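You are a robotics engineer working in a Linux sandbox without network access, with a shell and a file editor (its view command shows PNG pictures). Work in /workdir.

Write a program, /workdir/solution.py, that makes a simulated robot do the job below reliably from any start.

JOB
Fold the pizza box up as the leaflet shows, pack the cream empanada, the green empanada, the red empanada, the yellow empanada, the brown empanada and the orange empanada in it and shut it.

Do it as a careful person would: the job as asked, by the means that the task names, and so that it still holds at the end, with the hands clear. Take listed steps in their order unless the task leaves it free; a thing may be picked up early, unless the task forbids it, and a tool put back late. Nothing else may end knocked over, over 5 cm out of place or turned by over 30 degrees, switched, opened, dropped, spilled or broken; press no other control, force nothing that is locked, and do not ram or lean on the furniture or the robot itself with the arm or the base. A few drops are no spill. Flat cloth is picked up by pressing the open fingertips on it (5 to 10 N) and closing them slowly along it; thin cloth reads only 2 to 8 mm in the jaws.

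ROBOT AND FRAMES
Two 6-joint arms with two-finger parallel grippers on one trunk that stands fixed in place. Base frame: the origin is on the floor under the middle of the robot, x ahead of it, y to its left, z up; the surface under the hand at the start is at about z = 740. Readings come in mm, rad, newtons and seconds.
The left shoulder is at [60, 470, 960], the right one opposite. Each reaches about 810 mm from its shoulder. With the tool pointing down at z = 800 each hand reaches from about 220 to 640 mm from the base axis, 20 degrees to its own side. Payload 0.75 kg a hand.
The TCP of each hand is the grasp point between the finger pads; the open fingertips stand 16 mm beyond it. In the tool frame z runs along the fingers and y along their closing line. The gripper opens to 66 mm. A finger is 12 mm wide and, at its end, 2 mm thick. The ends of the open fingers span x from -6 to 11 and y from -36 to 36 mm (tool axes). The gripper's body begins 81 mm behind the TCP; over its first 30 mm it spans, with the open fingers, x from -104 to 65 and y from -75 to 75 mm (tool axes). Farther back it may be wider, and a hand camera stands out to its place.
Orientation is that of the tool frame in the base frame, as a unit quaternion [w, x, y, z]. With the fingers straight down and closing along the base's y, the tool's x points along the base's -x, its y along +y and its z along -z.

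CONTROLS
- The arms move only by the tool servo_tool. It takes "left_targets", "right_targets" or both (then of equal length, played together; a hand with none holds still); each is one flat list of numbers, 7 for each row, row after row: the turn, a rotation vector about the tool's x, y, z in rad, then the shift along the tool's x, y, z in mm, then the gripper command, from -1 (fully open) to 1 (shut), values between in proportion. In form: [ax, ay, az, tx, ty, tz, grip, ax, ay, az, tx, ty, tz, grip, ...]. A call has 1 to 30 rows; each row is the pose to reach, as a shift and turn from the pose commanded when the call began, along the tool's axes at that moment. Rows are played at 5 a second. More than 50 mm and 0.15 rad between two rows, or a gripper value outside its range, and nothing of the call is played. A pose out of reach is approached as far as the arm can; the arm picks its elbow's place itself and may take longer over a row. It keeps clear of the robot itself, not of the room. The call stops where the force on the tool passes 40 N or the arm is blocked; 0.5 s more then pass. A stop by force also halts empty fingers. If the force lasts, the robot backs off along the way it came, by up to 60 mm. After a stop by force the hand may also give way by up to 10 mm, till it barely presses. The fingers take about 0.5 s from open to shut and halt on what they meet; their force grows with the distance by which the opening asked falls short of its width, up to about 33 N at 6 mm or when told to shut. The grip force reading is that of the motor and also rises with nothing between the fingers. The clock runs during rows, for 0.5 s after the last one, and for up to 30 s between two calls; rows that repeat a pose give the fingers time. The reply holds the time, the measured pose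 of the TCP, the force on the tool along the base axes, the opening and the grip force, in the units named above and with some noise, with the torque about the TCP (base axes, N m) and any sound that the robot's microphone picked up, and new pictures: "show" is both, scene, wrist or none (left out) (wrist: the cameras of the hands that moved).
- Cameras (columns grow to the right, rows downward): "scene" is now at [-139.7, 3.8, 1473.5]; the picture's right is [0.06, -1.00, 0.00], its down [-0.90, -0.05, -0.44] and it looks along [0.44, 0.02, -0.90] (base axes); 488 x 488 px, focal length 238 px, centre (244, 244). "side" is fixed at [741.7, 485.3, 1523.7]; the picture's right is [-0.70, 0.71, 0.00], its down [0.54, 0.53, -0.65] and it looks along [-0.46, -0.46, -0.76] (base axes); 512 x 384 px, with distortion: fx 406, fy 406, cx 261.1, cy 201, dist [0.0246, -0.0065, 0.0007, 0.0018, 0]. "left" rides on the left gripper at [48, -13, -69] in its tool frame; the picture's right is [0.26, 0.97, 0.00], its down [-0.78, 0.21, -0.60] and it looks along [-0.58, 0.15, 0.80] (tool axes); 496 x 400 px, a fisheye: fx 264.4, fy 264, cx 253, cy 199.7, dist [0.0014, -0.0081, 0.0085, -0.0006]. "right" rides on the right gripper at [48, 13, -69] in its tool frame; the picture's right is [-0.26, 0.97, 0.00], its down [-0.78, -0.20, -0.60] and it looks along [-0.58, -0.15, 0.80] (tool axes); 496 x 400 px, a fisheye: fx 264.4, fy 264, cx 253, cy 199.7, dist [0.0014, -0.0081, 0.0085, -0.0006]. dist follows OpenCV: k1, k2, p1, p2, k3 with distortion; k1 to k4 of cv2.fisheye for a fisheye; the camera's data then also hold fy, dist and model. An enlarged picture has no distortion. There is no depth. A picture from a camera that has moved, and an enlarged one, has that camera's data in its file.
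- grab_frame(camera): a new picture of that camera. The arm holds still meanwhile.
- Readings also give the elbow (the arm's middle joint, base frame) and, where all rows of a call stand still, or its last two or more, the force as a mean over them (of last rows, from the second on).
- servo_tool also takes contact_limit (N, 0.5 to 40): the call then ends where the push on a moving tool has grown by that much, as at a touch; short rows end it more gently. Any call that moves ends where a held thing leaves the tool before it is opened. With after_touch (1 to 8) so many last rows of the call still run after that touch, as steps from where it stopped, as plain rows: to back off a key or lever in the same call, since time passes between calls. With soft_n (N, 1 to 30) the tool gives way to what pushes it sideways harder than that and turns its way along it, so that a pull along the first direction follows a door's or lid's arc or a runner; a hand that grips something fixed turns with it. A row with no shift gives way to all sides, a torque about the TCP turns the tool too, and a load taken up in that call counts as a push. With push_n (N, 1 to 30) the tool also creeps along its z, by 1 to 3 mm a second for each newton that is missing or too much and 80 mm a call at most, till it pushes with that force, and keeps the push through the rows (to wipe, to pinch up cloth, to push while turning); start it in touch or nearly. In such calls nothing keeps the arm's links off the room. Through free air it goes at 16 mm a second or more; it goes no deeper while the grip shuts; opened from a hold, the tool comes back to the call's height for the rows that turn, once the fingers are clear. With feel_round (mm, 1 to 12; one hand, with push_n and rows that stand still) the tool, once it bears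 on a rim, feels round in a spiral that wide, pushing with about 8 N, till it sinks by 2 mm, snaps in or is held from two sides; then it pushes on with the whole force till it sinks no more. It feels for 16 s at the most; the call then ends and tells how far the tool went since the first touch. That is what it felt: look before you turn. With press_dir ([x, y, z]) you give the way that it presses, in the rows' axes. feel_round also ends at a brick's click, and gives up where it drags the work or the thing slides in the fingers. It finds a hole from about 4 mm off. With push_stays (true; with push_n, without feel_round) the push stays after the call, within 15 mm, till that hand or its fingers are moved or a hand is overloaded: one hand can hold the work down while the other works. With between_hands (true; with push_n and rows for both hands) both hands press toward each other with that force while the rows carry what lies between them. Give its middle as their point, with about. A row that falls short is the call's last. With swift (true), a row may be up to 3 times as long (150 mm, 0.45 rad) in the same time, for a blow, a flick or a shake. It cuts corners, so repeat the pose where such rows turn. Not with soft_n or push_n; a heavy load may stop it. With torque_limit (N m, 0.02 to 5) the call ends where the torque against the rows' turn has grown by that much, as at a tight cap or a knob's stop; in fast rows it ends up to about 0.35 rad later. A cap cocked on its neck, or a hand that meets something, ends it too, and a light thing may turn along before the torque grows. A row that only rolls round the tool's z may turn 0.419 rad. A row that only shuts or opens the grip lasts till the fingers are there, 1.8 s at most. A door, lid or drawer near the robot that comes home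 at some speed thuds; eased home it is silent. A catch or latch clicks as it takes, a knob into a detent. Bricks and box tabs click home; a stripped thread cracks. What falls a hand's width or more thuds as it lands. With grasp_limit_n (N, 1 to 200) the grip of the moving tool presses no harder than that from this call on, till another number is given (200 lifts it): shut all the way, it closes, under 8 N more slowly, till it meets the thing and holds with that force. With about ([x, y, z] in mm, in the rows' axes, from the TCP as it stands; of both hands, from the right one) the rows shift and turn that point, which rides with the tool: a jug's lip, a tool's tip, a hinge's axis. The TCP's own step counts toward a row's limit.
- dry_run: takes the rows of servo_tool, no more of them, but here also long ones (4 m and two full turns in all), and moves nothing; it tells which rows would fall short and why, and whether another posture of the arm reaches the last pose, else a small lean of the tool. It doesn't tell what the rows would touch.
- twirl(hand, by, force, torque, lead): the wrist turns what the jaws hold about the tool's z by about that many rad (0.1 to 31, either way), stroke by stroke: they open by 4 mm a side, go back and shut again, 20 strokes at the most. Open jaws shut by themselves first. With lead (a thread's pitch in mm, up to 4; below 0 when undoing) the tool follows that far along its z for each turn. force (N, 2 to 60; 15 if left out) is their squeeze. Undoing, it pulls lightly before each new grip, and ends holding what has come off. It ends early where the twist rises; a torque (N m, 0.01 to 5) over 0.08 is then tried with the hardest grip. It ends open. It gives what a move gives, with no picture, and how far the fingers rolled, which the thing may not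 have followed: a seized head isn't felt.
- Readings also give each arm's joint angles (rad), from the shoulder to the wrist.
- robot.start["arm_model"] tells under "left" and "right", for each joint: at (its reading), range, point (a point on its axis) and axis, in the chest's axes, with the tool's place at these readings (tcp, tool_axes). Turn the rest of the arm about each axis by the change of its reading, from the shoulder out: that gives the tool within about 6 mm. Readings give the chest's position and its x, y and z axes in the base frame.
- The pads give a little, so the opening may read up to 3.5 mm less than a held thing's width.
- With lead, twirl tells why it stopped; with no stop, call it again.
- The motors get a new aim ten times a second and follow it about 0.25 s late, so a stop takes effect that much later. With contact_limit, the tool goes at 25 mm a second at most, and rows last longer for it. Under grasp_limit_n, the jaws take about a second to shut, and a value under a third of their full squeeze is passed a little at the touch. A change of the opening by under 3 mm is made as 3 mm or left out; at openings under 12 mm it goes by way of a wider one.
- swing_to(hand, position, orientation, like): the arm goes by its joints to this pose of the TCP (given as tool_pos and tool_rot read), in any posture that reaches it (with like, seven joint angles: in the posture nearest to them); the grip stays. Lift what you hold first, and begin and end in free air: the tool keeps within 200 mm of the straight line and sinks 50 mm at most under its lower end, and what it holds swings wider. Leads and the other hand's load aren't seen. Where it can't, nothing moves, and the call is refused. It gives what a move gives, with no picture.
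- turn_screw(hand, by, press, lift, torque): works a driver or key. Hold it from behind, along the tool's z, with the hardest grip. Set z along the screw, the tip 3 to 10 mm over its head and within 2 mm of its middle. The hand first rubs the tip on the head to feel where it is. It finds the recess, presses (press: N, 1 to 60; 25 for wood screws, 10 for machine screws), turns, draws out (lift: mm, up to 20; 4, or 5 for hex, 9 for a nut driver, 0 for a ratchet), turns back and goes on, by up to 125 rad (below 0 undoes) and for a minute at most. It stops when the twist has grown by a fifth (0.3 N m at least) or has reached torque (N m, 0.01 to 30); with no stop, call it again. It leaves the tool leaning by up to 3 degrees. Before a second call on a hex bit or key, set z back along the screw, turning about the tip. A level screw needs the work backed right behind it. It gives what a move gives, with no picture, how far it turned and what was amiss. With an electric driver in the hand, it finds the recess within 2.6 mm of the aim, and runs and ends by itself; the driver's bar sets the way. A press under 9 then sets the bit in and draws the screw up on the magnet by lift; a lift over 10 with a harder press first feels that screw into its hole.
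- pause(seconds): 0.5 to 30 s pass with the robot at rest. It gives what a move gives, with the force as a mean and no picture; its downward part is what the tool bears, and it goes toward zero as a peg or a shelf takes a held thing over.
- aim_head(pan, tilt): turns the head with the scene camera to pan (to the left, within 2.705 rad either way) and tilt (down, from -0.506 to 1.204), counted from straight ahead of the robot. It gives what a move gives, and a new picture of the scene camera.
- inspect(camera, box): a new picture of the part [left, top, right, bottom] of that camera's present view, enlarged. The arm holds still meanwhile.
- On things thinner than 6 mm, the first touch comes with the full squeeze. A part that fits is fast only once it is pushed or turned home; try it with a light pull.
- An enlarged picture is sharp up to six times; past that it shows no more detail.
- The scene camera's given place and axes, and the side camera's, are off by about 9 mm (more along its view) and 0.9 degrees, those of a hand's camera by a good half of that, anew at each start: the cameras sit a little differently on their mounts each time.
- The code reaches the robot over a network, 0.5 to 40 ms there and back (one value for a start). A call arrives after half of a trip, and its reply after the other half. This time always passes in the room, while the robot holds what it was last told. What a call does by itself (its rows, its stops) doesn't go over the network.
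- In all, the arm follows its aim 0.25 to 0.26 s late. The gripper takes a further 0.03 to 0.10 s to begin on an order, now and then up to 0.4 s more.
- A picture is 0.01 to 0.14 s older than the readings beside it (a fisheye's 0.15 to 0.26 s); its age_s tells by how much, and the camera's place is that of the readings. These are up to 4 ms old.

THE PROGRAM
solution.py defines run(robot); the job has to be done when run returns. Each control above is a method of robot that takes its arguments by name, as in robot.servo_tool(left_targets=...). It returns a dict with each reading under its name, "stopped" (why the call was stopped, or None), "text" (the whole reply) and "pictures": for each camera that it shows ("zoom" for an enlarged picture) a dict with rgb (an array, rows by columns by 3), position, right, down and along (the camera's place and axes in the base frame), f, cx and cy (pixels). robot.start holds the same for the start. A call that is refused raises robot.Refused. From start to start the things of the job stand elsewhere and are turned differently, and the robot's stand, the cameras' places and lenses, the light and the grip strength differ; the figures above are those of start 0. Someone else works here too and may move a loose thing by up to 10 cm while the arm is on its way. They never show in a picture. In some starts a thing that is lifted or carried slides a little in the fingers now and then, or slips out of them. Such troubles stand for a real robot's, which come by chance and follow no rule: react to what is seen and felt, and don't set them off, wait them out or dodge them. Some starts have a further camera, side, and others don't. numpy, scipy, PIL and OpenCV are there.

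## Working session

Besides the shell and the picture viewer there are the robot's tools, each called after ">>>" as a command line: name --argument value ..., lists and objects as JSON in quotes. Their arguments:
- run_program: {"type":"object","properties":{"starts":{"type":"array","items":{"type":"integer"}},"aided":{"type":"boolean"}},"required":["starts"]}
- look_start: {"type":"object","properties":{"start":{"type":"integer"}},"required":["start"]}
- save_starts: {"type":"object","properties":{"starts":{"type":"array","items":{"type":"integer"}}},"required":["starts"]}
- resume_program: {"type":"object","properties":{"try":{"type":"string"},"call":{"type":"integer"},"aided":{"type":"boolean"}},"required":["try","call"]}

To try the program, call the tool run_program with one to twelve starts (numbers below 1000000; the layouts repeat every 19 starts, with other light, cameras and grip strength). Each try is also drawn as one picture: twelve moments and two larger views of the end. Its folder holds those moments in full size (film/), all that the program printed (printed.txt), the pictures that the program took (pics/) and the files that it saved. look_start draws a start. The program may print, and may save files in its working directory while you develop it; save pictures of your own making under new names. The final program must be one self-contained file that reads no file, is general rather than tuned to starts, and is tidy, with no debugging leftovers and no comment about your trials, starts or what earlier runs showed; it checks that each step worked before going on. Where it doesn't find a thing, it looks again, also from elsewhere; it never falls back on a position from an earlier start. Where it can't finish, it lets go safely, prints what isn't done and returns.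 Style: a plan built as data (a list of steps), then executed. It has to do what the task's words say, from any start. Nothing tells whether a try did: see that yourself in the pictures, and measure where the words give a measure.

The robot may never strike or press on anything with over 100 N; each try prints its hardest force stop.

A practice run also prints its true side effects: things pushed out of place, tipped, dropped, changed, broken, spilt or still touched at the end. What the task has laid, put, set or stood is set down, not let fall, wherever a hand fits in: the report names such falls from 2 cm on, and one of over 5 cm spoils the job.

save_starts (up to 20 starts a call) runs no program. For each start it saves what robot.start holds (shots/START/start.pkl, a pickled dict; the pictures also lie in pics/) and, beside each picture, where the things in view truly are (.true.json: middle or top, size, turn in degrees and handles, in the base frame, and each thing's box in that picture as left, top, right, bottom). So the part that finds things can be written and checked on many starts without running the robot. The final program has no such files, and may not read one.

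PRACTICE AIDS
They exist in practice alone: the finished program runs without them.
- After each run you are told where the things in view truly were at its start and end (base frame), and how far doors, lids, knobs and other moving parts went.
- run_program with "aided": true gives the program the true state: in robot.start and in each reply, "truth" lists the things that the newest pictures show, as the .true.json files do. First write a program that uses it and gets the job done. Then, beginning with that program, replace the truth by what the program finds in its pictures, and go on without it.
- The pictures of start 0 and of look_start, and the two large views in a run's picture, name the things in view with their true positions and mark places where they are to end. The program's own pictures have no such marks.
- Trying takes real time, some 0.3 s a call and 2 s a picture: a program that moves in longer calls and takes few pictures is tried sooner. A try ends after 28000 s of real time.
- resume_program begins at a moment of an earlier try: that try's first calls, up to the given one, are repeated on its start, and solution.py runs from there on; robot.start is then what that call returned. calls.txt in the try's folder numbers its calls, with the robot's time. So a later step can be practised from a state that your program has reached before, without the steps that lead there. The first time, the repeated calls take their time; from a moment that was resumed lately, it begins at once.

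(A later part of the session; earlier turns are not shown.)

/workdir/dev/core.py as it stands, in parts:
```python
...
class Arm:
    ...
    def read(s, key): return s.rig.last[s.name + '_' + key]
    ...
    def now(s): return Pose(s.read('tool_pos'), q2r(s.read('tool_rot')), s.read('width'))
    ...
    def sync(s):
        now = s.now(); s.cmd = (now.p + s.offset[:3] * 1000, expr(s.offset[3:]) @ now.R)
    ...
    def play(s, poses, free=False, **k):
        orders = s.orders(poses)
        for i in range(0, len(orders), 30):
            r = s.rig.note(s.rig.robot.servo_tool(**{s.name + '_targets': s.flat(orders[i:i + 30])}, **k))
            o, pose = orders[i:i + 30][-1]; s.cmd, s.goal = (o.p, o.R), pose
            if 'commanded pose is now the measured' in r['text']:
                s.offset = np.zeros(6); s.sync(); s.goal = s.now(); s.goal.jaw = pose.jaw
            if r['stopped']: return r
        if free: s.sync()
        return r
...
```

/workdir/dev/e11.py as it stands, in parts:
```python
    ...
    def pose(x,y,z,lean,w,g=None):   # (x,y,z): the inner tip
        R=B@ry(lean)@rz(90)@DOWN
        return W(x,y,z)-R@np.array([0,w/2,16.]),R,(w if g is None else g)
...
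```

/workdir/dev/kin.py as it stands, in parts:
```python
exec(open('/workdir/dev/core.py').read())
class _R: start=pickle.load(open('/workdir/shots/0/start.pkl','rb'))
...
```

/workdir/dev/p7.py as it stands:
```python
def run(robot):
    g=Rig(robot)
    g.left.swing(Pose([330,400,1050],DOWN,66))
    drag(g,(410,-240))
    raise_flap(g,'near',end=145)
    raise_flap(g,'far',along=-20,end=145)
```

>>> run_program --starts '[4]' --aided true

```text
start 4: the program ran to its end; ended at 27 s after 19 calls; force stops 0; side effects: none; picture: runs/041_start4/film.png
truly, at the start (base frame, mm): pizza box middle [359.0, -200.0, 741.0], turned 179.0 degrees; empanada middle [427.0, 194.0, 754.0], turned -91.0 degrees; pizza box inside top [359.0, -201.0, 743.0], turned 179.0 degrees; empanada middle [436.0, 292.0, 754.0], turned -101.0 degrees; empanada middle [505.0, 187.0, 754.0], turned -98.0 degrees; empanada middle [514.0, 285.0, 754.0], turned -88.0 degrees; empanada middle [582.0, 179.0, 754.0], turned -90.0 degrees; empanada middle [592.0, 278.0, 754.0], turned -99.0 degrees; baking sheet middle [508.0, 236.0, 744.0], turned -95.0 degrees; pizza box front wall middle [360.0, -69.0, 741.0], turned to -0.0 degrees (shut 90.0, open 0.0); pizza box wall top middle [360.0, -42.0, 741.0], turned to 0.0 degrees (shut 90.0, open 0.0); pizza box inner wall middle [360.0, -15.0, 741.0], turned to 0.0 degrees (shut 90.0, open 0.0); pizza box right front ear middle [234.0, -66.0, 741.0], turned to -0.0 degrees (shut 90.0, open 0.0); pizza box left front ear middle [485.0, -69.0, 741.0], turned to -0.0 degrees (shut 90.0, open 0.0); pizza box right side middle [233.0, -199.0, 741.0], turned to 0.0 degrees (shut 90.0, open 0.0); pizza box left side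 middle [484.0, -201.0, 741.0], turned to 0.0 degrees (shut 90.0, open 0.0)
truly, at the end (base frame, mm): pizza box middle [404.0, -236.0, 742.0], turned -173.0 degrees; empanada middle [427.0, 194.0, 754.0], turned -91.0 degrees; pizza box inside top [405.0, -238.0, 743.0], turned -173.0 degrees; empanada middle [436.0, 292.0, 754.0], turned -101.0 degrees; empanada middle [505.0, 187.0, 754.0], turned -98.0 degrees; empanada middle [514.0, 285.0, 754.0], turned -88.0 degrees; empanada middle [582.0, 179.0, 754.0], turned -90.0 degrees; empanada middle [592.0, 278.0, 754.0], turned -99.0 degrees; pizza box right side middle [280.0, -252.0, 742.0], turned to 0.0 degrees (shut 90.0, open 0.0); pizza box right front ear middle [263.0, -121.0, 742.0], turned to 0.0 degrees (shut 90.0, open 0.0); pizza box right back ear middle [296.0, -381.0, 742.0], turned to 0.1 degrees (shut 90.0, open 0.0); pizza box front wall middle [388.0, -107.0, 742.0], turned to 0.0 degrees (shut 90.0, open 0.0); pizza box back wall middle [421.0, -366.0, 741.0], turned to -0.0 degrees (shut 90.0, open 0.0); pizza box wall top middle [385.0, -79.0, 742.0], turned to 0.0 degrees (shut 90.0, open 0.0); pizza box inner wall middle [381.0, -53.0, 742.0], turned to 0.0 degrees (shut 90.0, open 0.0); pizza box left side middle [529.0, -221.0, 742.0], turned to 0.0 degrees (shut 90.0, open 0.0)
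truly, parts that move: pizza box front wall turns from 90 (shut) to 0 (open) degrees: -0 at the start, -0 to -0 on the way, 0 at the end; pizza box wall top turns from 90 (shut) to 0 (open) degrees: 0 at the start, 0 to 0 on the way, 0 at the end; pizza box inner wall turns from 90 (shut) to 0 (open) degrees: 0 at the start, 0 to 0 on the way, 0 at the end; pizza box right front ear turns from 90 (shut) to 0 (open) degrees: -0 at the start, -0 to -0 on the way, 0 at the end; pizza box left front ear turns from 90 (shut) to 0 (open) degrees: -0 at the start, -0 to -0 on the way, -0 at the end; pizza box right side turns from 90 (shut) to 0 (open) degrees: 0 at the start, 0 to 0 on the way, 0 at the end; pizza box left side turns from 90 (shut) to 0 (open) degrees: 0 at the start, 0 to 0 on the way, 0 at the end; pizza box back wall turns from 90 (shut) to 0 (open) degrees: -0 at the start, -0 to -0 on the way, -0 at the end
dragged [404.0, -235.0, 742.0] 7.0 
near s -1 beta 0 ease 0.46
   touch 1 -0.7 8.5
  [10] right hand out of reach, approached as far as the arm can: row 2 (row 2: the arm would meet the robot's body; short by 10.0 mm and 0.017 rad)
   touch -1 3.8 1.4
   touch -1 0.2 1.5
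   touch -1 0.1 7.1
   level tilt 0.1 z 742.3
13 land in [-8.3 -3.8  6.2] out [46.1  3.3] L -3 F [1.6 0.4 1.2] M -0.01 w 54.5 gf 0.0 [404.0, -236.0, 742.0] 7.0 
14 pinch in [-8.3 -0.   7.5] out [37.1  5.4] L -3 F [ 2.   0.6 -0.4] M 0.01 w 45.5 gf 0.0 [404.0, -236.0, 742.0] 7.0 
15 roll1 in [-17.4   3.2  12.3] out [28.  15.1] L 4 F [2.7 0.9 1.8] M 0.07 w 45.5 gf 0.0 [404.0, -236.0, 742.0] 7.0 
16 roll1 in [-20.7   3.3  11.9] out [20.1 19.5] L 11 F [3.  1.1 1. ] M 0.05 w 41.5 gf 0.0 [404.0, -236.0, 742.0] 7.0 
17 roll1 in [-24.1   3.7  11.2] out [15.4 23.9] L 18 F [2.9 0.8 2. ] M 0.02 w 41.5 gf 0.1 [404.0, -236.0, 742.0] 7.0 
18 roll1 in [-25.    2.4   9.1] out [11.9 28.3] L 27 F [4.  0.9 2.5] M 0.04 w 41.5 gf 0.0 [404.0, -236.0, 742.0] 7.0 
19 roll1 in [-18.7  -0.1   7.6] out [10.3 37.3] L 46 F [4.7 0.7 0.8] M 0.04 w 41.5 gf 0.0 [404.0, -236.0, 742.0] 7.0
```

```bash
cd /workdir && sed -i 's/drag(g,(410,-240))/drag(g,(440,-270))/' dev/p7.py && python - <<'EOF'
s=open('dev/core.py').read()
s=s.replace("            if r['stopped']: return r\n","            elif 'out of reach' in r['text']: s.offset = np.zeros(6); s.sync(); s.goal = s.now(); s.goal.jaw = pose.jaw\n            if r['stopped']: return r\n")
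open('dev/core.py','w').write(s)
EOF
cat dev/core.py dev/prim.py dev/p7.py > solution.py
```

```text
(no output)
```

>>> run_program --starts '[4]' --aided true

```text
start 4: the program ran to its end; ended at 27 s after 17 calls; force stops 0; side effects: pz box is still touched; picture: runs/042_start4/film.png
truly, at the start (base frame, mm): pizza box middle [359.0, -200.0, 741.0], turned 179.0 degrees; empanada middle [427.0, 194.0, 754.0], turned -91.0 degrees; pizza box inside top [359.0, -201.0, 743.0], turned 179.0 degrees; empanada middle [436.0, 292.0, 754.0], turned -101.0 degrees; empanada middle [505.0, 187.0, 754.0], turned -98.0 degrees; empanada middle [514.0, 285.0, 754.0], turned -88.0 degrees; empanada middle [582.0, 179.0, 754.0], turned -90.0 degrees; empanada middle [592.0, 278.0, 754.0], turned -99.0 degrees; baking sheet middle [508.0, 236.0, 744.0], turned -95.0 degrees; pizza box front wall middle [360.0, -69.0, 741.0], turned to -0.0 degrees (shut 90.0, open 0.0); pizza box wall top middle [360.0, -42.0, 741.0], turned to 0.0 degrees (shut 90.0, open 0.0); pizza box inner wall middle [360.0, -15.0, 741.0], turned to 0.0 degrees (shut 90.0, open 0.0); pizza box right front ear middle [234.0, -66.0, 741.0], turned to -0.0 degrees (shut 90.0, open 0.0); pizza box left front ear middle [485.0, -69.0, 741.0], turned to -0.0 degrees (shut 90.0, open 0.0); pizza box right side middle [233.0, -199.0, 741.0], turned to 0.0 degrees (shut 90.0, open 0.0); pizza box left side middle [484.0, -201.0, 741.0], turned to 0.0 degrees (shut 90.0, open 0.0)
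truly, at the end (base frame, mm): pizza box middle [454.0, -248.0, 741.0], turned -179.0 degrees; empanada middle [427.0, 194.0, 754.0], turned -91.0 degrees; pizza box inside top [454.0, -250.0, 743.0], turned -179.0 degrees; empanada middle [436.0, 292.0, 754.0], turned -101.0 degrees; empanada middle [505.0, 187.0, 754.0], turned -98.0 degrees; empanada middle [514.0, 285.0, 754.0], turned -88.0 degrees; empanada middle [582.0, 179.0, 754.0], turned -90.0 degrees; empanada middle [592.0, 278.0, 754.0], turned -99.0 degrees; pizza box right side middle [328.0, -251.0, 742.0], turned to 1.2 degrees (shut 90.0, open 0.0); pizza box right back ear middle [331.0, -381.0, 742.0], turned to 0.0 degrees (shut 90.0, open 0.0); pizza box right front ear middle [325.0, -118.0, 742.0], turned to 0.0 degrees (shut 90.0, open 0.0); pizza box back wall middle [457.0, -379.0, 742.0], turned to 0.0 degrees (shut 90.0, open 0.0); pizza box front wall middle [451.0, -117.0, 742.0], turned to 0.1 degrees (shut 90.0, open 0.0); pizza box wall top middle [450.0, -90.0, 742.0], turned to 0.0 degrees (shut 90.0, open 0.0); pizza box inner wall middle [450.0, -63.0, 742.0], turned to 0.0 degrees (shut 90.0, open 0.0); pizza box left side middle [580.0, -245.0, 742.0], turned to 0.0 degrees (shut 90.0, open 0.0)
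truly, parts that move: pizza box front wall turns from 90 (shut) to 0 (open) degrees: -0 at the start, -0 to 0.1 on the way, 0.1 at the end; pizza box wall top turns from 90 (shut) to 0 (open) degrees: 0 at the start, 0 to 0 on the way, 0 at the end; pizza box inner wall turns from 90 (shut) to 0 (open) degrees: 0 at the start, 0 to 0 on the way, 0 at the end; pizza box right front ear turns from 90 (shut) to 0 (open) degrees: -0 at the start, -0 to -0 on the way, 0 at the end; pizza box left front ear turns from 90 (shut) to 0 (open) degrees: -0 at the start, -0 to -0 on the way, -0 at the end; pizza box right side turns from 90 (shut) to 0 (open) degrees: 0 at the start, 0 to 1.2 on the way, 1.2 at the end; pizza box left side turns from 90 (shut) to 0 (open) degrees: 0 at the start, 0 to 0 on the way, 0 at the end; pizza box back wall turns from 90 (shut) to 0 (open) degrees: -0 at the start, -0 to -0 on the way, 0 at the end
dragged [433.0, -254.0, 742.0] 2.0 
near s -1 beta 0 ease 0.43
   touch 1 -0.6 10.9
   touch -1 0.2 21.5
   level tilt 0.2 z 742.4
11 land in [-0.8  2.6 -0.1] out [53.  -3.4] L -3 F [ 3.3  1.9 14. ] M 0.32 w 54.0 gf 0.1 [440.0, -252.0, 741.0] 1.0 
12 pinch in [-1.1  2.9 -0.4] out [47.3 -3.1] L -3 F [ 9.9  1.1 23.1] M 0.46 w 48.4 gf 7.5 [439.0, -252.0, 741.0] 1.0 
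13 roll1 in [-0.8  5.  -1.1] out [42.9  1.7] L 4 F [ 9.2  3.2 21.6] M 0.39 w 43.8 gf 0.1 [445.0, -252.0, 741.0] 1.0 
14 roll1 in [-0.3  7.4 -1.3] out [39.2  6.5] L 11 F [ 6.7  2.8 17.3] M 0.32 w 40.2 gf 0.1 [448.0, -251.0, 741.0] 1.0 
15 roll1 in [-0.5 10.  -1.8] out [36.4 10.9] L 19 F [10.   5.8 20.6] M 0.20 w 39.0 gf 0.0 [448.0, -251.0, 741.0] 1.0 
16 roll1 in [-0.3 13.1 -2.3] out [34.8 16.5] L 28 F [ 5.5  4.3 17.3] M 0.19 w 39.8 gf 0.1 [454.0, -248.0, 741.0] 1.0 
17 roll1 in [ 0.4 15.1 -3. ] out [28.3 25.7] L 46 F [-0.5  4.4 15. ] M 0.15 w 40.0 gf 0.0 [454.0, -248.0, 741.0] 1.0
```

```bash
cd /workdir; cat dev/core.py
```

```text
import numpy as np, pickle, cv2, time, os
from scipy.spatial.transform import Rotation as Rot
np.set_printoptions(precision=1, suppress=True, linewidth=170)
X, Y, Z = np.eye(3)
DOWN = np.diag([-1., 1., -1.])
def vec(*v): return np.array(v, float)
def unit(v): return np.asarray(v, float) / np.linalg.norm(v)
def expr(v): return Rot.from_rotvec(np.asarray(v, float)).as_matrix()
def logr(R): return Rot.from_matrix(R).as_rotvec()
def turn(axis, deg): return expr(unit(axis) * np.radians(deg))
def rx(d): return turn(X, d)
def ry(d): return turn(Y, d)
def rz(d): return turn(Z, d)
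def q2r(q): return Rot.from_quat([q[1], q[2], q[3], q[0]]).as_matrix()
def r2q(R):
    q = Rot.from_matrix(R).as_quat(); return [float(q[3]), float(q[0]), float(q[1]), float(q[2])]
JOINTS = [0, 1, 3, 4, 5, 6]
SPRING = vec(68, 330, 190, 70, 80, 25)
STICK = vec(3.7, 11.3, 9.5, 5, 3, 8) / 1000
SAG = vec(0, 36, 20, 50, 45, 0) / 1000
NO_LOAD = np.zeros(6)
class Pose:
    """TCP place and turn, opening, jaw order, and the wrench (about the TCP) the hand is to exert."""
    def __init__(s, p, R, w, load=NO_LOAD, jaw=None):
        s.p, s.R, s.w, s.load = np.array(p, float), R, w, load
        s.jaw = w if jaw is None else jaw
    def tip(s, side=0): return s.p + s.R @ vec(0, side * s.w / 2, 16)
def tip_pose(tip, R, w, side=0, force=(0, 0, 0), moment=(0, 0, 0), jaw=None):
    arm = R @ vec(0, side * w / 2, 16); force = np.array(force, float)
    return Pose(tip - arm, R, w, np.r_[force, np.cross(arm / 1000, force) + moment], jaw)
def blend(a, b, t):
    return Pose(a.p + (b.p - a.p) * t, a.R @ expr(logr(a.R.T @ b.R) * t), a.w + (b.w - a.w) * t, a.load + (b.load - a.load) * t, a.jaw + (b.jaw - a.jaw) * t)
class Arm:
    def __init__(s, rig, name):
        s.rig, s.name = rig, name
        m = rig.robot.start['arm_model'][name] if 'arm_model' in rig.robot.start else pickle.load(open('/workdir/shots/0/start.pkl', 'rb'))['arm_model'][name]
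        chest = np.array(rig.robot.start['chest position'])
        s.axes = [unit(m['axis'][j]) for j in JOINTS]; s.points = [chest + m['point'][j] for j in JOINTS]
        s.q0 = np.array(m['at'])[JOINTS]; s.limits = np.array(m['range'])[JOINTS]
        s.tcp = chest + m['tcp']; s.frame = Rot.from_matrix(np.array(m['tool_axes']).T).as_matrix()
        s.drift = np.zeros(6); s.offset = np.zeros(6); s.goal = s.now(); s.sync()
    def read(s, key): return s.rig.last[s.name + '_' + key]
    def q(s): return np.array(s.read('joint angles'))[JOINTS]
    def force(s): return np.array(s.read('wrist_force'))
    def now(s): return Pose(s.read('tool_pos'), q2r(s.read('tool_rot')), s.read('width'))
    def kin(s, q):
        R, t, cols = np.eye(3), np.zeros(3), []
        for axis, point, angle in zip(s.axes, s.points, q - s.q0):
            a, p = R @ axis, R @ point + t
            Q = expr(a * angle); R, t = Q @ R, Q @ (t - p) + p; cols.append((a, p))
        tcp = R @ s.tcp + t
        return tcp, R @ s.frame, np.array([np.r_[np.cross(a, tcp - p) / 1000, a] for a, p in cols]).T
    def solve(s, pose, q):
        for _ in range(30):
            p, R, J = s.kin(q); e = np.r_[(pose.p - p) / 1000, logr(pose.R @ R.T)]
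            if np.abs(e).max() < 5e-5: break
            d = J.T @ np.linalg.solve(J @ J.T + 1e-6 * np.eye(6), e)
            q = q + d * min(1, .4 / np.abs(d).max())
        return q, J, np.abs(e).max() < 1e-3
    def sync(s):
        now = s.now(); s.cmd = (now.p + s.offset[:3] * 1000, expr(s.offset[3:]) @ now.R)
    def swing(s, pose, **k):
        s.rig.note(s.rig.robot.swing_to(hand=s.name, position=[float(v) for v in pose.p], orientation=r2q(pose.R), **k))
        s.cmd = (pose.p, pose.R); s.goal = Pose(pose.p, pose.R, s.goal.w, jaw=s.goal.jaw); s.drift = np.zeros(6)
    def orders(s, poses):
        q = s.solve(s.goal, s.q())[0]; out = []; last = Pose(*s.cmd, s.goal.w, jaw=s.goal.jaw)
        for pose in poses:
            q1, J, _ = s.solve(pose, q)
            s.drift = np.clip(s.drift + (q1 - q) / .002, -1, 1); q = q1
            s.offset = J @ (STICK * s.drift + SAG * J[2] + J.T @ pose.load / SPRING)
            order = Pose(pose.p + s.offset[:3] * 1000, expr(s.offset[3:]) @ pose.R, pose.w, jaw=pose.jaw)
            n = 1 + int(max(np.linalg.norm(order.p - last.p) / 48, np.linalg.norm(logr(last.R.T @ order.R)) / .145))
            out += [(blend(last, order, (i + 1) / n), pose) for i in range(n)]; last = order
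        return out
    def flat(s, orders):
        p0, R0 = s.cmd
        return [float(v) for o, _ in orders for v in (*logr(R0.T @ o.R), *(R0.T @ (o.p - p0)), np.clip(1 - o.jaw / 33, -1, 1))]
    def play(s, poses, free=False, **k):
        orders = s.orders(poses)
        for i in range(0, len(orders), 30):
            r = s.rig.note(s.rig.robot.servo_tool(**{s.name + '_targets': s.flat(orders[i:i + 30])}, **k))
            o, pose = orders[i:i + 30][-1]; s.cmd, s.goal = (o.p, o.R), pose
            if 'commanded pose is now the measured' in r['text']:
                s.offset = np.zeros(6); s.sync(); s.goal = s.now(); s.goal.jaw = pose.jaw
            elif 'out of reach' in r['text']: s.offset = np.zeros(6); s.sync(); s.goal = s.now(); s.goal.jaw = pose.jaw
            if r['stopped']: return r
        if free: s.sync()
        return r
    def rows(s, way, step=30., ang=5., rows=1, jaw=25.):
        out, a = [], s.goal
        for b in way:
            n = int(np.ceil(max(rows, np.linalg.norm(b.p - a.p) / step, np.degrees(np.linalg.norm(logr(a.R.T @ b.R))) / ang, abs(b.jaw - a.jaw) / jaw, np.linalg.norm(b.load - a.load) / 10)))
            out += [blend(a, b, (i + 1) / n) for i in range(n)]; a = b
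        return out
    def go(s, *way, step=30., ang=5., rows=1, jaw=25., **k): return s.play(s.rows(way, step, ang, rows, jaw), **k)
class Rig:
    def __init__(s, robot):
        s.robot = robot; s.last = robot.start; s.n = -1; s.truth = {}; s.note(robot.start)
        s.left, s.right = Arm(s, 'left'), Arm(s, 'right')
    def note(s, r):
        s.n += 1
        if 'right_tool_pos' in r:
            s.last = r
            for l in r['text'].split('\n'):
                if s.n and not l.startswith(('time:', 'left_', 'right_', 'chest', 'head pan', 'right joints allow', 'left joints allow', 'stops so far')): print(f'  [{s.n}]', l[:170])
        for t in r.get('truth') or []: s.truth[t['name']] = dict(t, n=s.n)
        return r
    def save(s):
        pickle.dump((s.n, s.truth, [(a.cmd, a.drift, a.offset, vars(a.goal)) for a in (s.left, s.right)]), open(f'state_{s.n}.pkl', 'wb'))
    def load(s, f):
        s.n, s.truth, A = pickle.load(open(f, 'rb'))
        for a, (a.cmd, a.drift, a.offset, g) in zip((s.left, s.right), A): a.goal = Pose(g['p'], g['R'], g['w'], g['load'], g['jaw'])
    def grab(s, cam): return s.note(s.robot.grab_frame(camera=cam))['pictures'][cam]
    def head(s, pan, tilt): return s.note(s.robot.aim_head(pan=pan, tilt=tilt))['pictures']['scene']
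    def angles(s):
        b = s.truth.get('pizza box')
        return str(b and (b['centre'], b['yaw'], b['n'])) + ' ' + str({k[10:]: v['now'] if v['n'] == s.n else (v['now'], v['n']) for k, v in s.truth.items() if 'now' in v and abs(v['now']) > .5})
    def frame(s):
        b = s.truth['pizza box']; return vec(*b['centre'][:2], 743), rz(b['yaw'] - 180)
def track(a, poses):
    p = poses[0].p; sh = a.points[0]
    q = vec(np.arctan2(p[1] - sh[1], p[0] - sh[0]), .3, 1.4, 0, 1.4, 0)
    d = a.kin(q)[1].T @ poses[0].R; q[5] = np.arctan2(d[1, 0], d[0, 0]); Q = []
    for po in poses:
        q, J, ok = a.solve(po, q)
        if not ok: return None
        Q.append(q)
    Q = np.array(Q); Q[:, 5] -= 2 * np.pi * np.round((Q[:, 5].max() + Q[:, 5].min()) / 4 / np.pi)
    return Q
def ease(a, Q):
    if Q is None: return -9
    return min((Q - a.limits[:, 0]).min(), (a.limits[:, 1] - Q).min(), np.abs(Q[:, 4]).min())
def like(q): return [float(v) for v in np.insert(q, 2, 0)]
HINGE = {'far': (101.4, 0, 0, 48), 'near': (-101.4, 0, 180, 48), 'fwing': (97, -270, 0, 40), 'nwing': (-97, -270, 180, 40), 'flap': (0, -358, -90, 40), 'inner': (0, 154.7, 90, 52.6), 'front': (0, 106.6, 90, 48)}
class Fold:
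    def __init__(s, g, name, along=0, lean=46):
        s.g, s.a, s.name, s.along = g, g.right, name, along; s.tilt = 0; s.gain = 1; s.place(); best = None
        for s.s in (1, -1):
            for s.beta in (0, 10, -10, 20, -20):
                Q = track(s.a, [s.P(0, L, 46) for L in np.arange(-3, lean + 1, 3)])
                score = min(ease(s.a, Q), .35) - abs(s.beta) * .003 + .01 * ease(s.a, Q)
                if best is None or score > best[0]: best = score, s.s, s.beta, Q
        _, s.s, s.beta, s.Q = best; print(name, 's', s.s, 'beta', s.beta, 'ease %.2f' % ease(s.a, s.Q))
    def place(s):
        c, B = s.g.frame(); x, y, yaw, s.len = HINGE[s.name]; s.F = B @ rz(yaw); s.o = c + B @ vec(x, y, 0) + s.F @ vec(0, s.along, 0)
    def P(s, d, L, w, P=0, f=0, M=0, jaw=None, z=0):
        R = s.F @ ry(-L - s.tilt) @ rx(s.beta) @ rz(90 * s.s) @ DOWN
        return tip_pose(s.o + s.F @ vec(-d, 0, z + 6 * abs(np.sin(np.radians(s.beta)))), R, w, s.s, s.F @ vec(-f, 0, -P * s.gain), s.F @ vec(0, -M, 0), jaw)
    def rep(s, tag):
        c, B = s.g.frame(); x, y, yaw, _ = HINGE[s.name]; F = B @ rz(yaw); o = c + B @ vec(x, y, 0); n = s.a.now(); zz = F.T @ n.R[:, 2]
        print(s.g.n, tag, 'in', F.T @ (n.tip(s.s) - o), 'out', (F.T @ (n.tip(-s.s) - o))[::2], 'L %.0f' % np.degrees(np.arctan2(zz[0], -zz[2])), 'F', F.T @ s.a.force(), 'M %.2f' % (F.T @ s.a.read('moment'))[1], 'w', n.w, 'gf', s.a.read('finger_force'), s.g.angles())
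    def arrive(s, d, w, z=90):
        s.a.swing(s.P(d, 0, w, z=z), like=like(s.Q[0]))
def brief(s):
    b = s.truth.get('pizza box'); ab = lambda k: ''.join(w[0] for w in k[10:].split()) if k[10:] != 'lid' else 'lid'
    return '%s %s%s ' % (b['centre'], (b['yaw']) % 360 - 180, '' if b['n'] == s.n else '(old)') + ' '.join('%s=%.0f%s' % (ab(k), v['now'], '' if v['n'] == s.n else "'") for k, v in s.truth.items() if 'now' in v and abs(v['now']) > 2)
Rig.angles = brief
```

```bash
cd /workdir; cat dev/prim.py; echo ------; cat dev/p7.py; echo ------; cat dev/p6.py; cat dev/m.py; ls dev runs | tail -80
```

```text
PP=23
sind=lambda d: np.sin(np.radians(d)); cosd=lambda d: np.cos(np.radians(d))
def follow(k,d=0,z=True):
    n=k.a.now(); e=k.F.T@(n.tip(k.s)-k.o); k.o=k.o+k.F@vec(e[0]+d,0,0)
def span(n,d,s,L): return d*cosd(L)+np.sqrt(max(n*n-(s+d*sind(L))**2,0))
def level(k,d,w):
    a=k.a; P=k.P; zs=[]; up=6*abs(sind(k.beta))
    for side,L in ((1,6),(-1,-10)):
        def T(z,f=0):
            p=P(d,L,w); s=k.s*side; t=p.tip(s); t[2]=k.o[2]+up+z+(side-1)*1.5
            return tip_pose(t,p.R,w,s,(0,0,-f))
        a.go(T(7),ang=8)
        z=0
        for _ in range(5):
            a.go(T(z,12),step=4); m=a.now().tip(k.s*side)[2]-k.o[2]-up-(side-1)*1.5; f=a.force()[2]
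            print('   touch',side,'%.1f'%m,f)
            if f>7: break
            z-=3
        zs.append(m)
        if side==1: k.o=k.o+Z*m; zs[0]=0
    k.tilt+=np.degrees((zs[1]-zs[0])/w); print('   level tilt %.1f z %.1f'%(k.tilt,k.o[2]))
def centre(k,d=None):
    e=k.a.now().tip(k.s)-k.a.goal.tip(k.s); k.o=k.o+e
    g=k.a.goal; k.a.goal=Pose(g.p+e,g.R,g.w,g.load,g.jaw)
    if d is not None: follow(k,d)
def raise_flap(g, name, along=0, end=155, pics='wrist'):
    k=Fold(g,name,along); a=k.a; P=k.P; n=k.len; w=n+7
    k.arrive(-4,w)
    a.go(P(-4,0,w,z=15),free=True)
    level(k,-4,w); L0=-np.degrees(3/n)
    a.go(P(-4,L0-2.5,w,z=2),P(10,L0-2.5,w,z=2),P(10,L0,w),P(10,L0,w,10),step=4,show=pics); k.rep('land'); centre(k,5)
    a.go(P(5,L0,w,PP,3),P(5,L0,n,PP,8,jaw=n-3),rows=2,show=pics); k.rep('pinch'); centre(k,0)
    way=[]
    for L in np.arange(L0+2.5,47,2.5):
        jaw=n-3 if L<6 else n-6.5
        way.append(P(min(L-L0,26)*.3,L,jaw+3,PP-max(0,L-20)*.1,10-max(0,L-25)*.3,min(.6,(L-L0)*.03),jaw=jaw))
    for i,j in ((0,3),(3,6),(6,9),(9,13),(13,99)): a.go(*way[i:j],show=pics); k.rep('roll1')
    follow(k)
    if a.read('finger_force')<5: raise SystemExit
    d=15; w=min(66,n+d+4)
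    a.go(P(0,45,n+6,10),jaw=6)
    a.go(P(0,20,w,10),P(0,5,w),P(0,0,w,z=4),P(d+3,0,w,z=4),P(d+3,0,w),P(d+3,0,w,PP,4),step=8,show=pics); k.rep('back'); follow(k,w-n*cosd(17))
    d=w-n*cosd(17)-3; s=n*sind(17)
    way=[P(d+3,0,w-3,PP,8,jaw=w-6)]*2
    for L in np.arange(3,46,3):
        jaw=span(n,d,s,L)-4.5
        way.append(P(d+3+min(L,24)/4,L,jaw+3,PP,8,min(.5,L*.03),jaw=jaw))
    a.go(*way,show=pics); k.rep('roll2'); follow(k,d)
    w=a.now().w
    a.go(P(d,45,w+9,10),jaw=6)
    d3=66-n*cosd(36)-1 if n>45 else 30; w0=66
    a.go(P(d,20,w0,10),P(d,5,w0),P(d,0,w0,z=4),P(d3,0,w0,z=4),P(d3,0,w0),P(d3,0,w0,22),step=8,show=pics); k.rep('back')
    way=[]
    for t in np.linspace(0,1,21):
        th=38+(end-38)*t; L=42*min(1,t*1.8)
        w=d3*cosd(L)+n*cosd(th-L) if th-L<90 else d3*sind(th)/sind(th-L)
        way.append(P(d3,L,w+2*(th>80),22,6))
    a.go(*way[:12],show=pics); k.rep('curl')
    a.go(*way[12:],show=pics); k.rep('flat'); follow(k,d3)
    a.go(P(d3,42,50,12),P(d3,10,60,12),P(d3,0,60),P(d3,0,60,z=60),jaw=6,free=True,show='wrist'); k.rep('up'); g.save()
def drag(g,to,at=(0,-60)):
    a=g.right; c,B=g.frame(); p=c+B@vec(*at,0); R=DOWN; d=vec(*to,743)-c; u=unit(d)
    T=lambda p,z=0,P=0,f=0: tip_pose(p+Z*z,R,40,0,-Z*P+u*f)
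    a.swing(T(p,90),like=like(track(a,[T(p)])[0]))
    a.go(T(p,10),free=True)
    a.go(T(p),T(p,0,14,6),T(p+d,0,14,6),T(p+d,0,2),T(p+d,40),step=10,free=True,show='wrist'); print('dragged',g.angles())
------
def run(robot):
    g=Rig(robot)
    g.left.swing(Pose([330,400,1050],DOWN,66))
    drag(g,(440,-270))
    raise_flap(g,'near',end=145)
    raise_flap(g,'far',along=-20,end=145)
------
def follow(k,d=0):
    n=k.a.now(); e=k.F.T@(n.tip(k.s)-k.o); k.o=k.o+k.F@vec(e[0]+d,0,0)
def raise_flap(g, name, along=0, over=45, flatten=False):
    k=Fold(g,name,along); a=k.a; P=k.P; n=k.len; w0=min(66,n+16); d0=(w0-n)/2
    k.arrive(d0,w0)
    a.go(P(d0,-2.8,w0,z=10),free=True)
    a.go(P(d0,-2.8,w0),P(d0,-2.8,w0,28,4),step=4)
    a.go(P(d0,-2.8,n+7,30,8,jaw=0),rows=5,jaw=70,grasp_limit_n=24,show='wrist'); k.rep('pinch')
    w=a.now().w; d=w+2.5-n; follow(k,d)
    a.go(P(d,12,w,30,6,.6,jaw=0),P(d,44,w-2,28,6,.6,jaw=0),ang=3,show='wrist'); k.rep('roll')
    for i in range(6):
        a.go(P(0,44,w0,15),rows=2,jaw=70,grasp_limit_n=200)
        a.go(P(0,0,w0,15),P(0,0,w0,26,4),show='wrist'); k.rep('back')
        a.go(P(0,0,n-8,26,2,jaw=0),rows=5,jaw=70,grasp_limit_n=24,show='wrist'); k.rep('pinch')
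        w=a.now().w; follow(k)
        if w<n*.5: break
        a.go(P(0,15,w,26,4,.4,jaw=0),P(0,46,w,24,4,.5,jaw=0),ang=3,show='wrist'); k.rep('roll'); follow(k)
    a.go(P(1,0,2,20,jaw=0),rows=3,grasp_limit_n=200,show='wrist'); k.rep('clamp'); follow(k,1)
    a.go(P(1,over,2,12,0,.4,jaw=0),ang=3,show='wrist'); k.rep('over')
    a.go(P(1,0,2,8,jaw=0),P(1,0,2,0,jaw=0),P(12,0,40,z=4),P(12,0,40,z=60),free=True,show='wrist'); k.rep('up'); g.save()
    if flatten:
        k.place()
        a.go(P(43,0,66,z=55),P(43,0,66,z=8),free=True)
        a.go(P(43,0,66),P(43,0,66,20),step=4)
        a.go(P(43,35,60,20),ang=4,show='wrist'); k.rep('lean')
        for w in (40,25,15,10):
            a.go(P(43,35,w,20),jaw=8,show='wrist'); k.rep('flat')
        a.go(P(43,35,60,15),P(43,0,66,15),P(43,0,66),P(43,0,66,z=60),free=True,show='wrist'); k.rep('up'); g.save()
def run(robot):
    g=Rig(robot)
    g.left.swing(Pose([330,400,1050],DOWN,66))
    raise_flap(g,'nwing',flatten=True)
#!/usr/bin/env python3
"""m.py RUN [cols] name name ... -> tmp/m.png montage"""
import sys,glob,os,numpy as np
from PIL import Image,ImageDraw
a=sys.argv[1:]
run=sorted(glob.glob(f'/workdir/runs/{a[0]}*'))[-1] if a[0]!='last' else sorted(glob.glob('/workdir/runs/*'))[-1]
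cols=int(a[1]); S=int(a[2]); fs=[]
for n in a[3:]:
    fs+=sorted(glob.glob(f'{run}/pics/{n}*.png')) or sorted(glob.glob(f'{run}/{n}'))
rows=(len(fs)+cols-1)//cols
M=Image.new('RGB',(cols*S,rows*S))
for i,f in enumerate(fs):
    im=Image.open(f).convert('RGB'); k=S/max(im.size); im=im.resize((int(im.width*k),int(im.height*k)),Image.LANCZOS)
    ImageDraw.Draw(im).text((3,3),os.path.basename(f)[:-4],fill=(255,0,255))
    M.paste(im,((i%cols)*S,(i//cols)*S))
M.save('/workdir/tmp/m.png'); print(run,len(fs))
dev:
core.py
e1.py
e10.py
e11.py
e12.py
e13.py
e2.py
e3.py
e4.py
e5.py
e6.py
e7.py
e8.py
e9.py
fit.py
fitlib.py
kin.py
lib0.py
m.py
p1.py
p2.py
p3.py
p4.py
p5.py
p6.py
p7.py
prim.py

runs:
002_start18
003_start18
004_start18
005_start18
006_start18
007_start18
008_start18
009_start18
010_start18
011_start18
012_start0
013_start0
014_start0
015_start0
016_start0
017_start18
018_start0
019_start0
020_start0
021_start0
022_start0
023_start18
024_start18
025_start18
026_start18
026_start37
027_start18
028_start18
029_start18
030_start18
031_start18
032_start18
033_start3
034_start3
035_start3
036_start3
037_start3
038_start4
039_start4
040_start4
041_start4
042_start4
```

View /workdir/start0/pics/000_side.png

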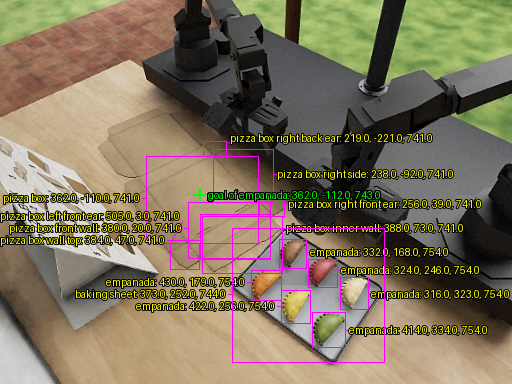

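```bash
cd /workdir; ls runs/042_start4 runs/042_start4/pics | head -60; cat runs/042_start4/printed.txt; cat runs/028_start18/printed.txt | head -40; ls tmp
```

```text
runs/042_start4:
calls.txt
film
film.png
pics
printed.txt
solution.py

runs/042_start4/pics:
000_left.json
000_left.png
000_right.json
000_right.png
000_scene.json
000_scene.png
000_side.json
000_side.png
004_right.json
004_right.png
013_right.json
013_right.png
014_right.json
014_right.png
016_right.json
016_right.png
017_right.json
017_right.png
018_right.json
018_right.png
019_right.json
019_right.png
021_right.json
021_right.png
dragged [433.0, -254.0, 742.0] 2.0 
near s -1 beta 0 ease 0.43
   touch 1 -0.6 10.9
   touch -1 0.2 21.5
   level tilt 0.2 z 742.4
11 land in [-0.8  2.6 -0.1] out [53.  -3.4] L -3 F [ 3.3  1.9 14. ] M 0.32 w 54.0 gf 0.1 [440.0, -252.0, 741.0] 1.0 
12 pinch in [-1.1  2.9 -0.4] out [47.3 -3.1] L -3 F [ 9.9  1.1 23.1] M 0.46 w 48.4 gf 7.5 [439.0, -252.0, 741.0] 1.0 
13 roll1 in [-0.8  5.  -1.1] out [42.9  1.7] L 4 F [ 9.2  3.2 21.6] M 0.39 w 43.8 gf 0.1 [445.0, -252.0, 741.0] 1.0 
14 roll1 in [-0.3  7.4 -1.3] out [39.2  6.5] L 11 F [ 6.7  2.8 17.3] M 0.32 w 40.2 gf 0.1 [448.0, -251.0, 741.0] 1.0 
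15 roll1 in [-0.5 10.  -1.8] out [36.4 10.9] L 19 F [10.   5.8 20.6] M 0.20 w 39.0 gf 0.0 [448.0, -251.0, 741.0] 1.0 
16 roll1 in [-0.3 13.1 -2.3] out [34.8 16.5] L 28 F [ 5.5  4.3 17.3] M 0.19 w 39.8 gf 0.1 [454.0, -248.0, 741.0] 1.0 
17 roll1 in [ 0.4 15.1 -3. ] out [28.3 25.7] L 46 F [-0.5  4.4 15. ] M 0.15 w 40.0 gf 0.0 [454.0, -248.0, 741.0] 1.0 
3 above tips [91.6  0.1  7.9] [153.7   0.3   4.6] F [-4.6 -1.8  0.6] M -0.00 w 62.2 gf 0.0 ([383.0, -314.0, 741.0], 170.0, 3) {}
4 down tips [94.7 -0.5  0.1] [156.   -0.4  -3.1] F [ 2.8 -0.2 25.6] M 0.75 w 61.4 gf 0.1 ([383.0, -314.0, 741.0], 170.0, 4) {}
5 closed tips [94.5 -0.9  0.2] [139.5  -1.1  -2.2] F [ 9.9  1.8 18.4] M 0.40 w 45.1 gf 19.1 ([374.0, -314.0, 741.0], 171.0, 5) {'left side': 0.9}
6 roll -7 tips [92.6 -1.5  0.3] [136.7  -1.5   5.1] F [10.3  1.1 21.1] M 0.62 w 44.4 gf 19.4 ([371.0, -315.0, 741.0], 171.0, 6) {'left side': 10.1}
7 roll -15 tips [92.4 -2.   0.6] [135.4  -2.1  11.4] F [ 9.   1.1 21.8] M 0.67 w 44.4 gf 19.4 ([371.0, -315.0, 741.0], 171.0, 7) {'left side': 17.8}
8 roll -22 tips [92.1 -2.6  0.8] [133.5  -2.8  16.7] F [ 9.9  1.2 18.1] M 0.52 w 44.4 gf 19.4 ([371.0, -315.0, 741.0], 171.0, 8) {'left side': 24.8}
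9 roll -30 tips [92.1 -3.   0.8] [130.9  -3.3  22.4] F [ 5.4 -0.2 20.2] M 0.52 w 44.4 gf 20.1 ([371.0, -315.0, 741.0], 171.0, 9) {'left side': 32.6}
10 roll -38 tips [92.8 -3.5  1.5] [127.6  -3.9  28. ] F [ 0.2 -3.9 26.8] M 0.58 w 43.7 gf 19.7 ([371.0, -315.0, 741.0], 171.0, 10) {'left side': 40.7}
11 roll -46 tips [92.5 -4.   1.8] [123.5  -4.5  32.5] F [ 1.3 -3.9 33.4] M 0.54 w 43.7 gf 19.4 ([371.0, -315.0, 741.0], 171.0, 11) {'left side': 48.2}
a.png
all0.png
all1.png
b.png
f2.py
f3.py
f4.py
k1.py
m.png
r_010_zoom.png
r_011_zoom.png
rect.py
top.png
topview.py
```

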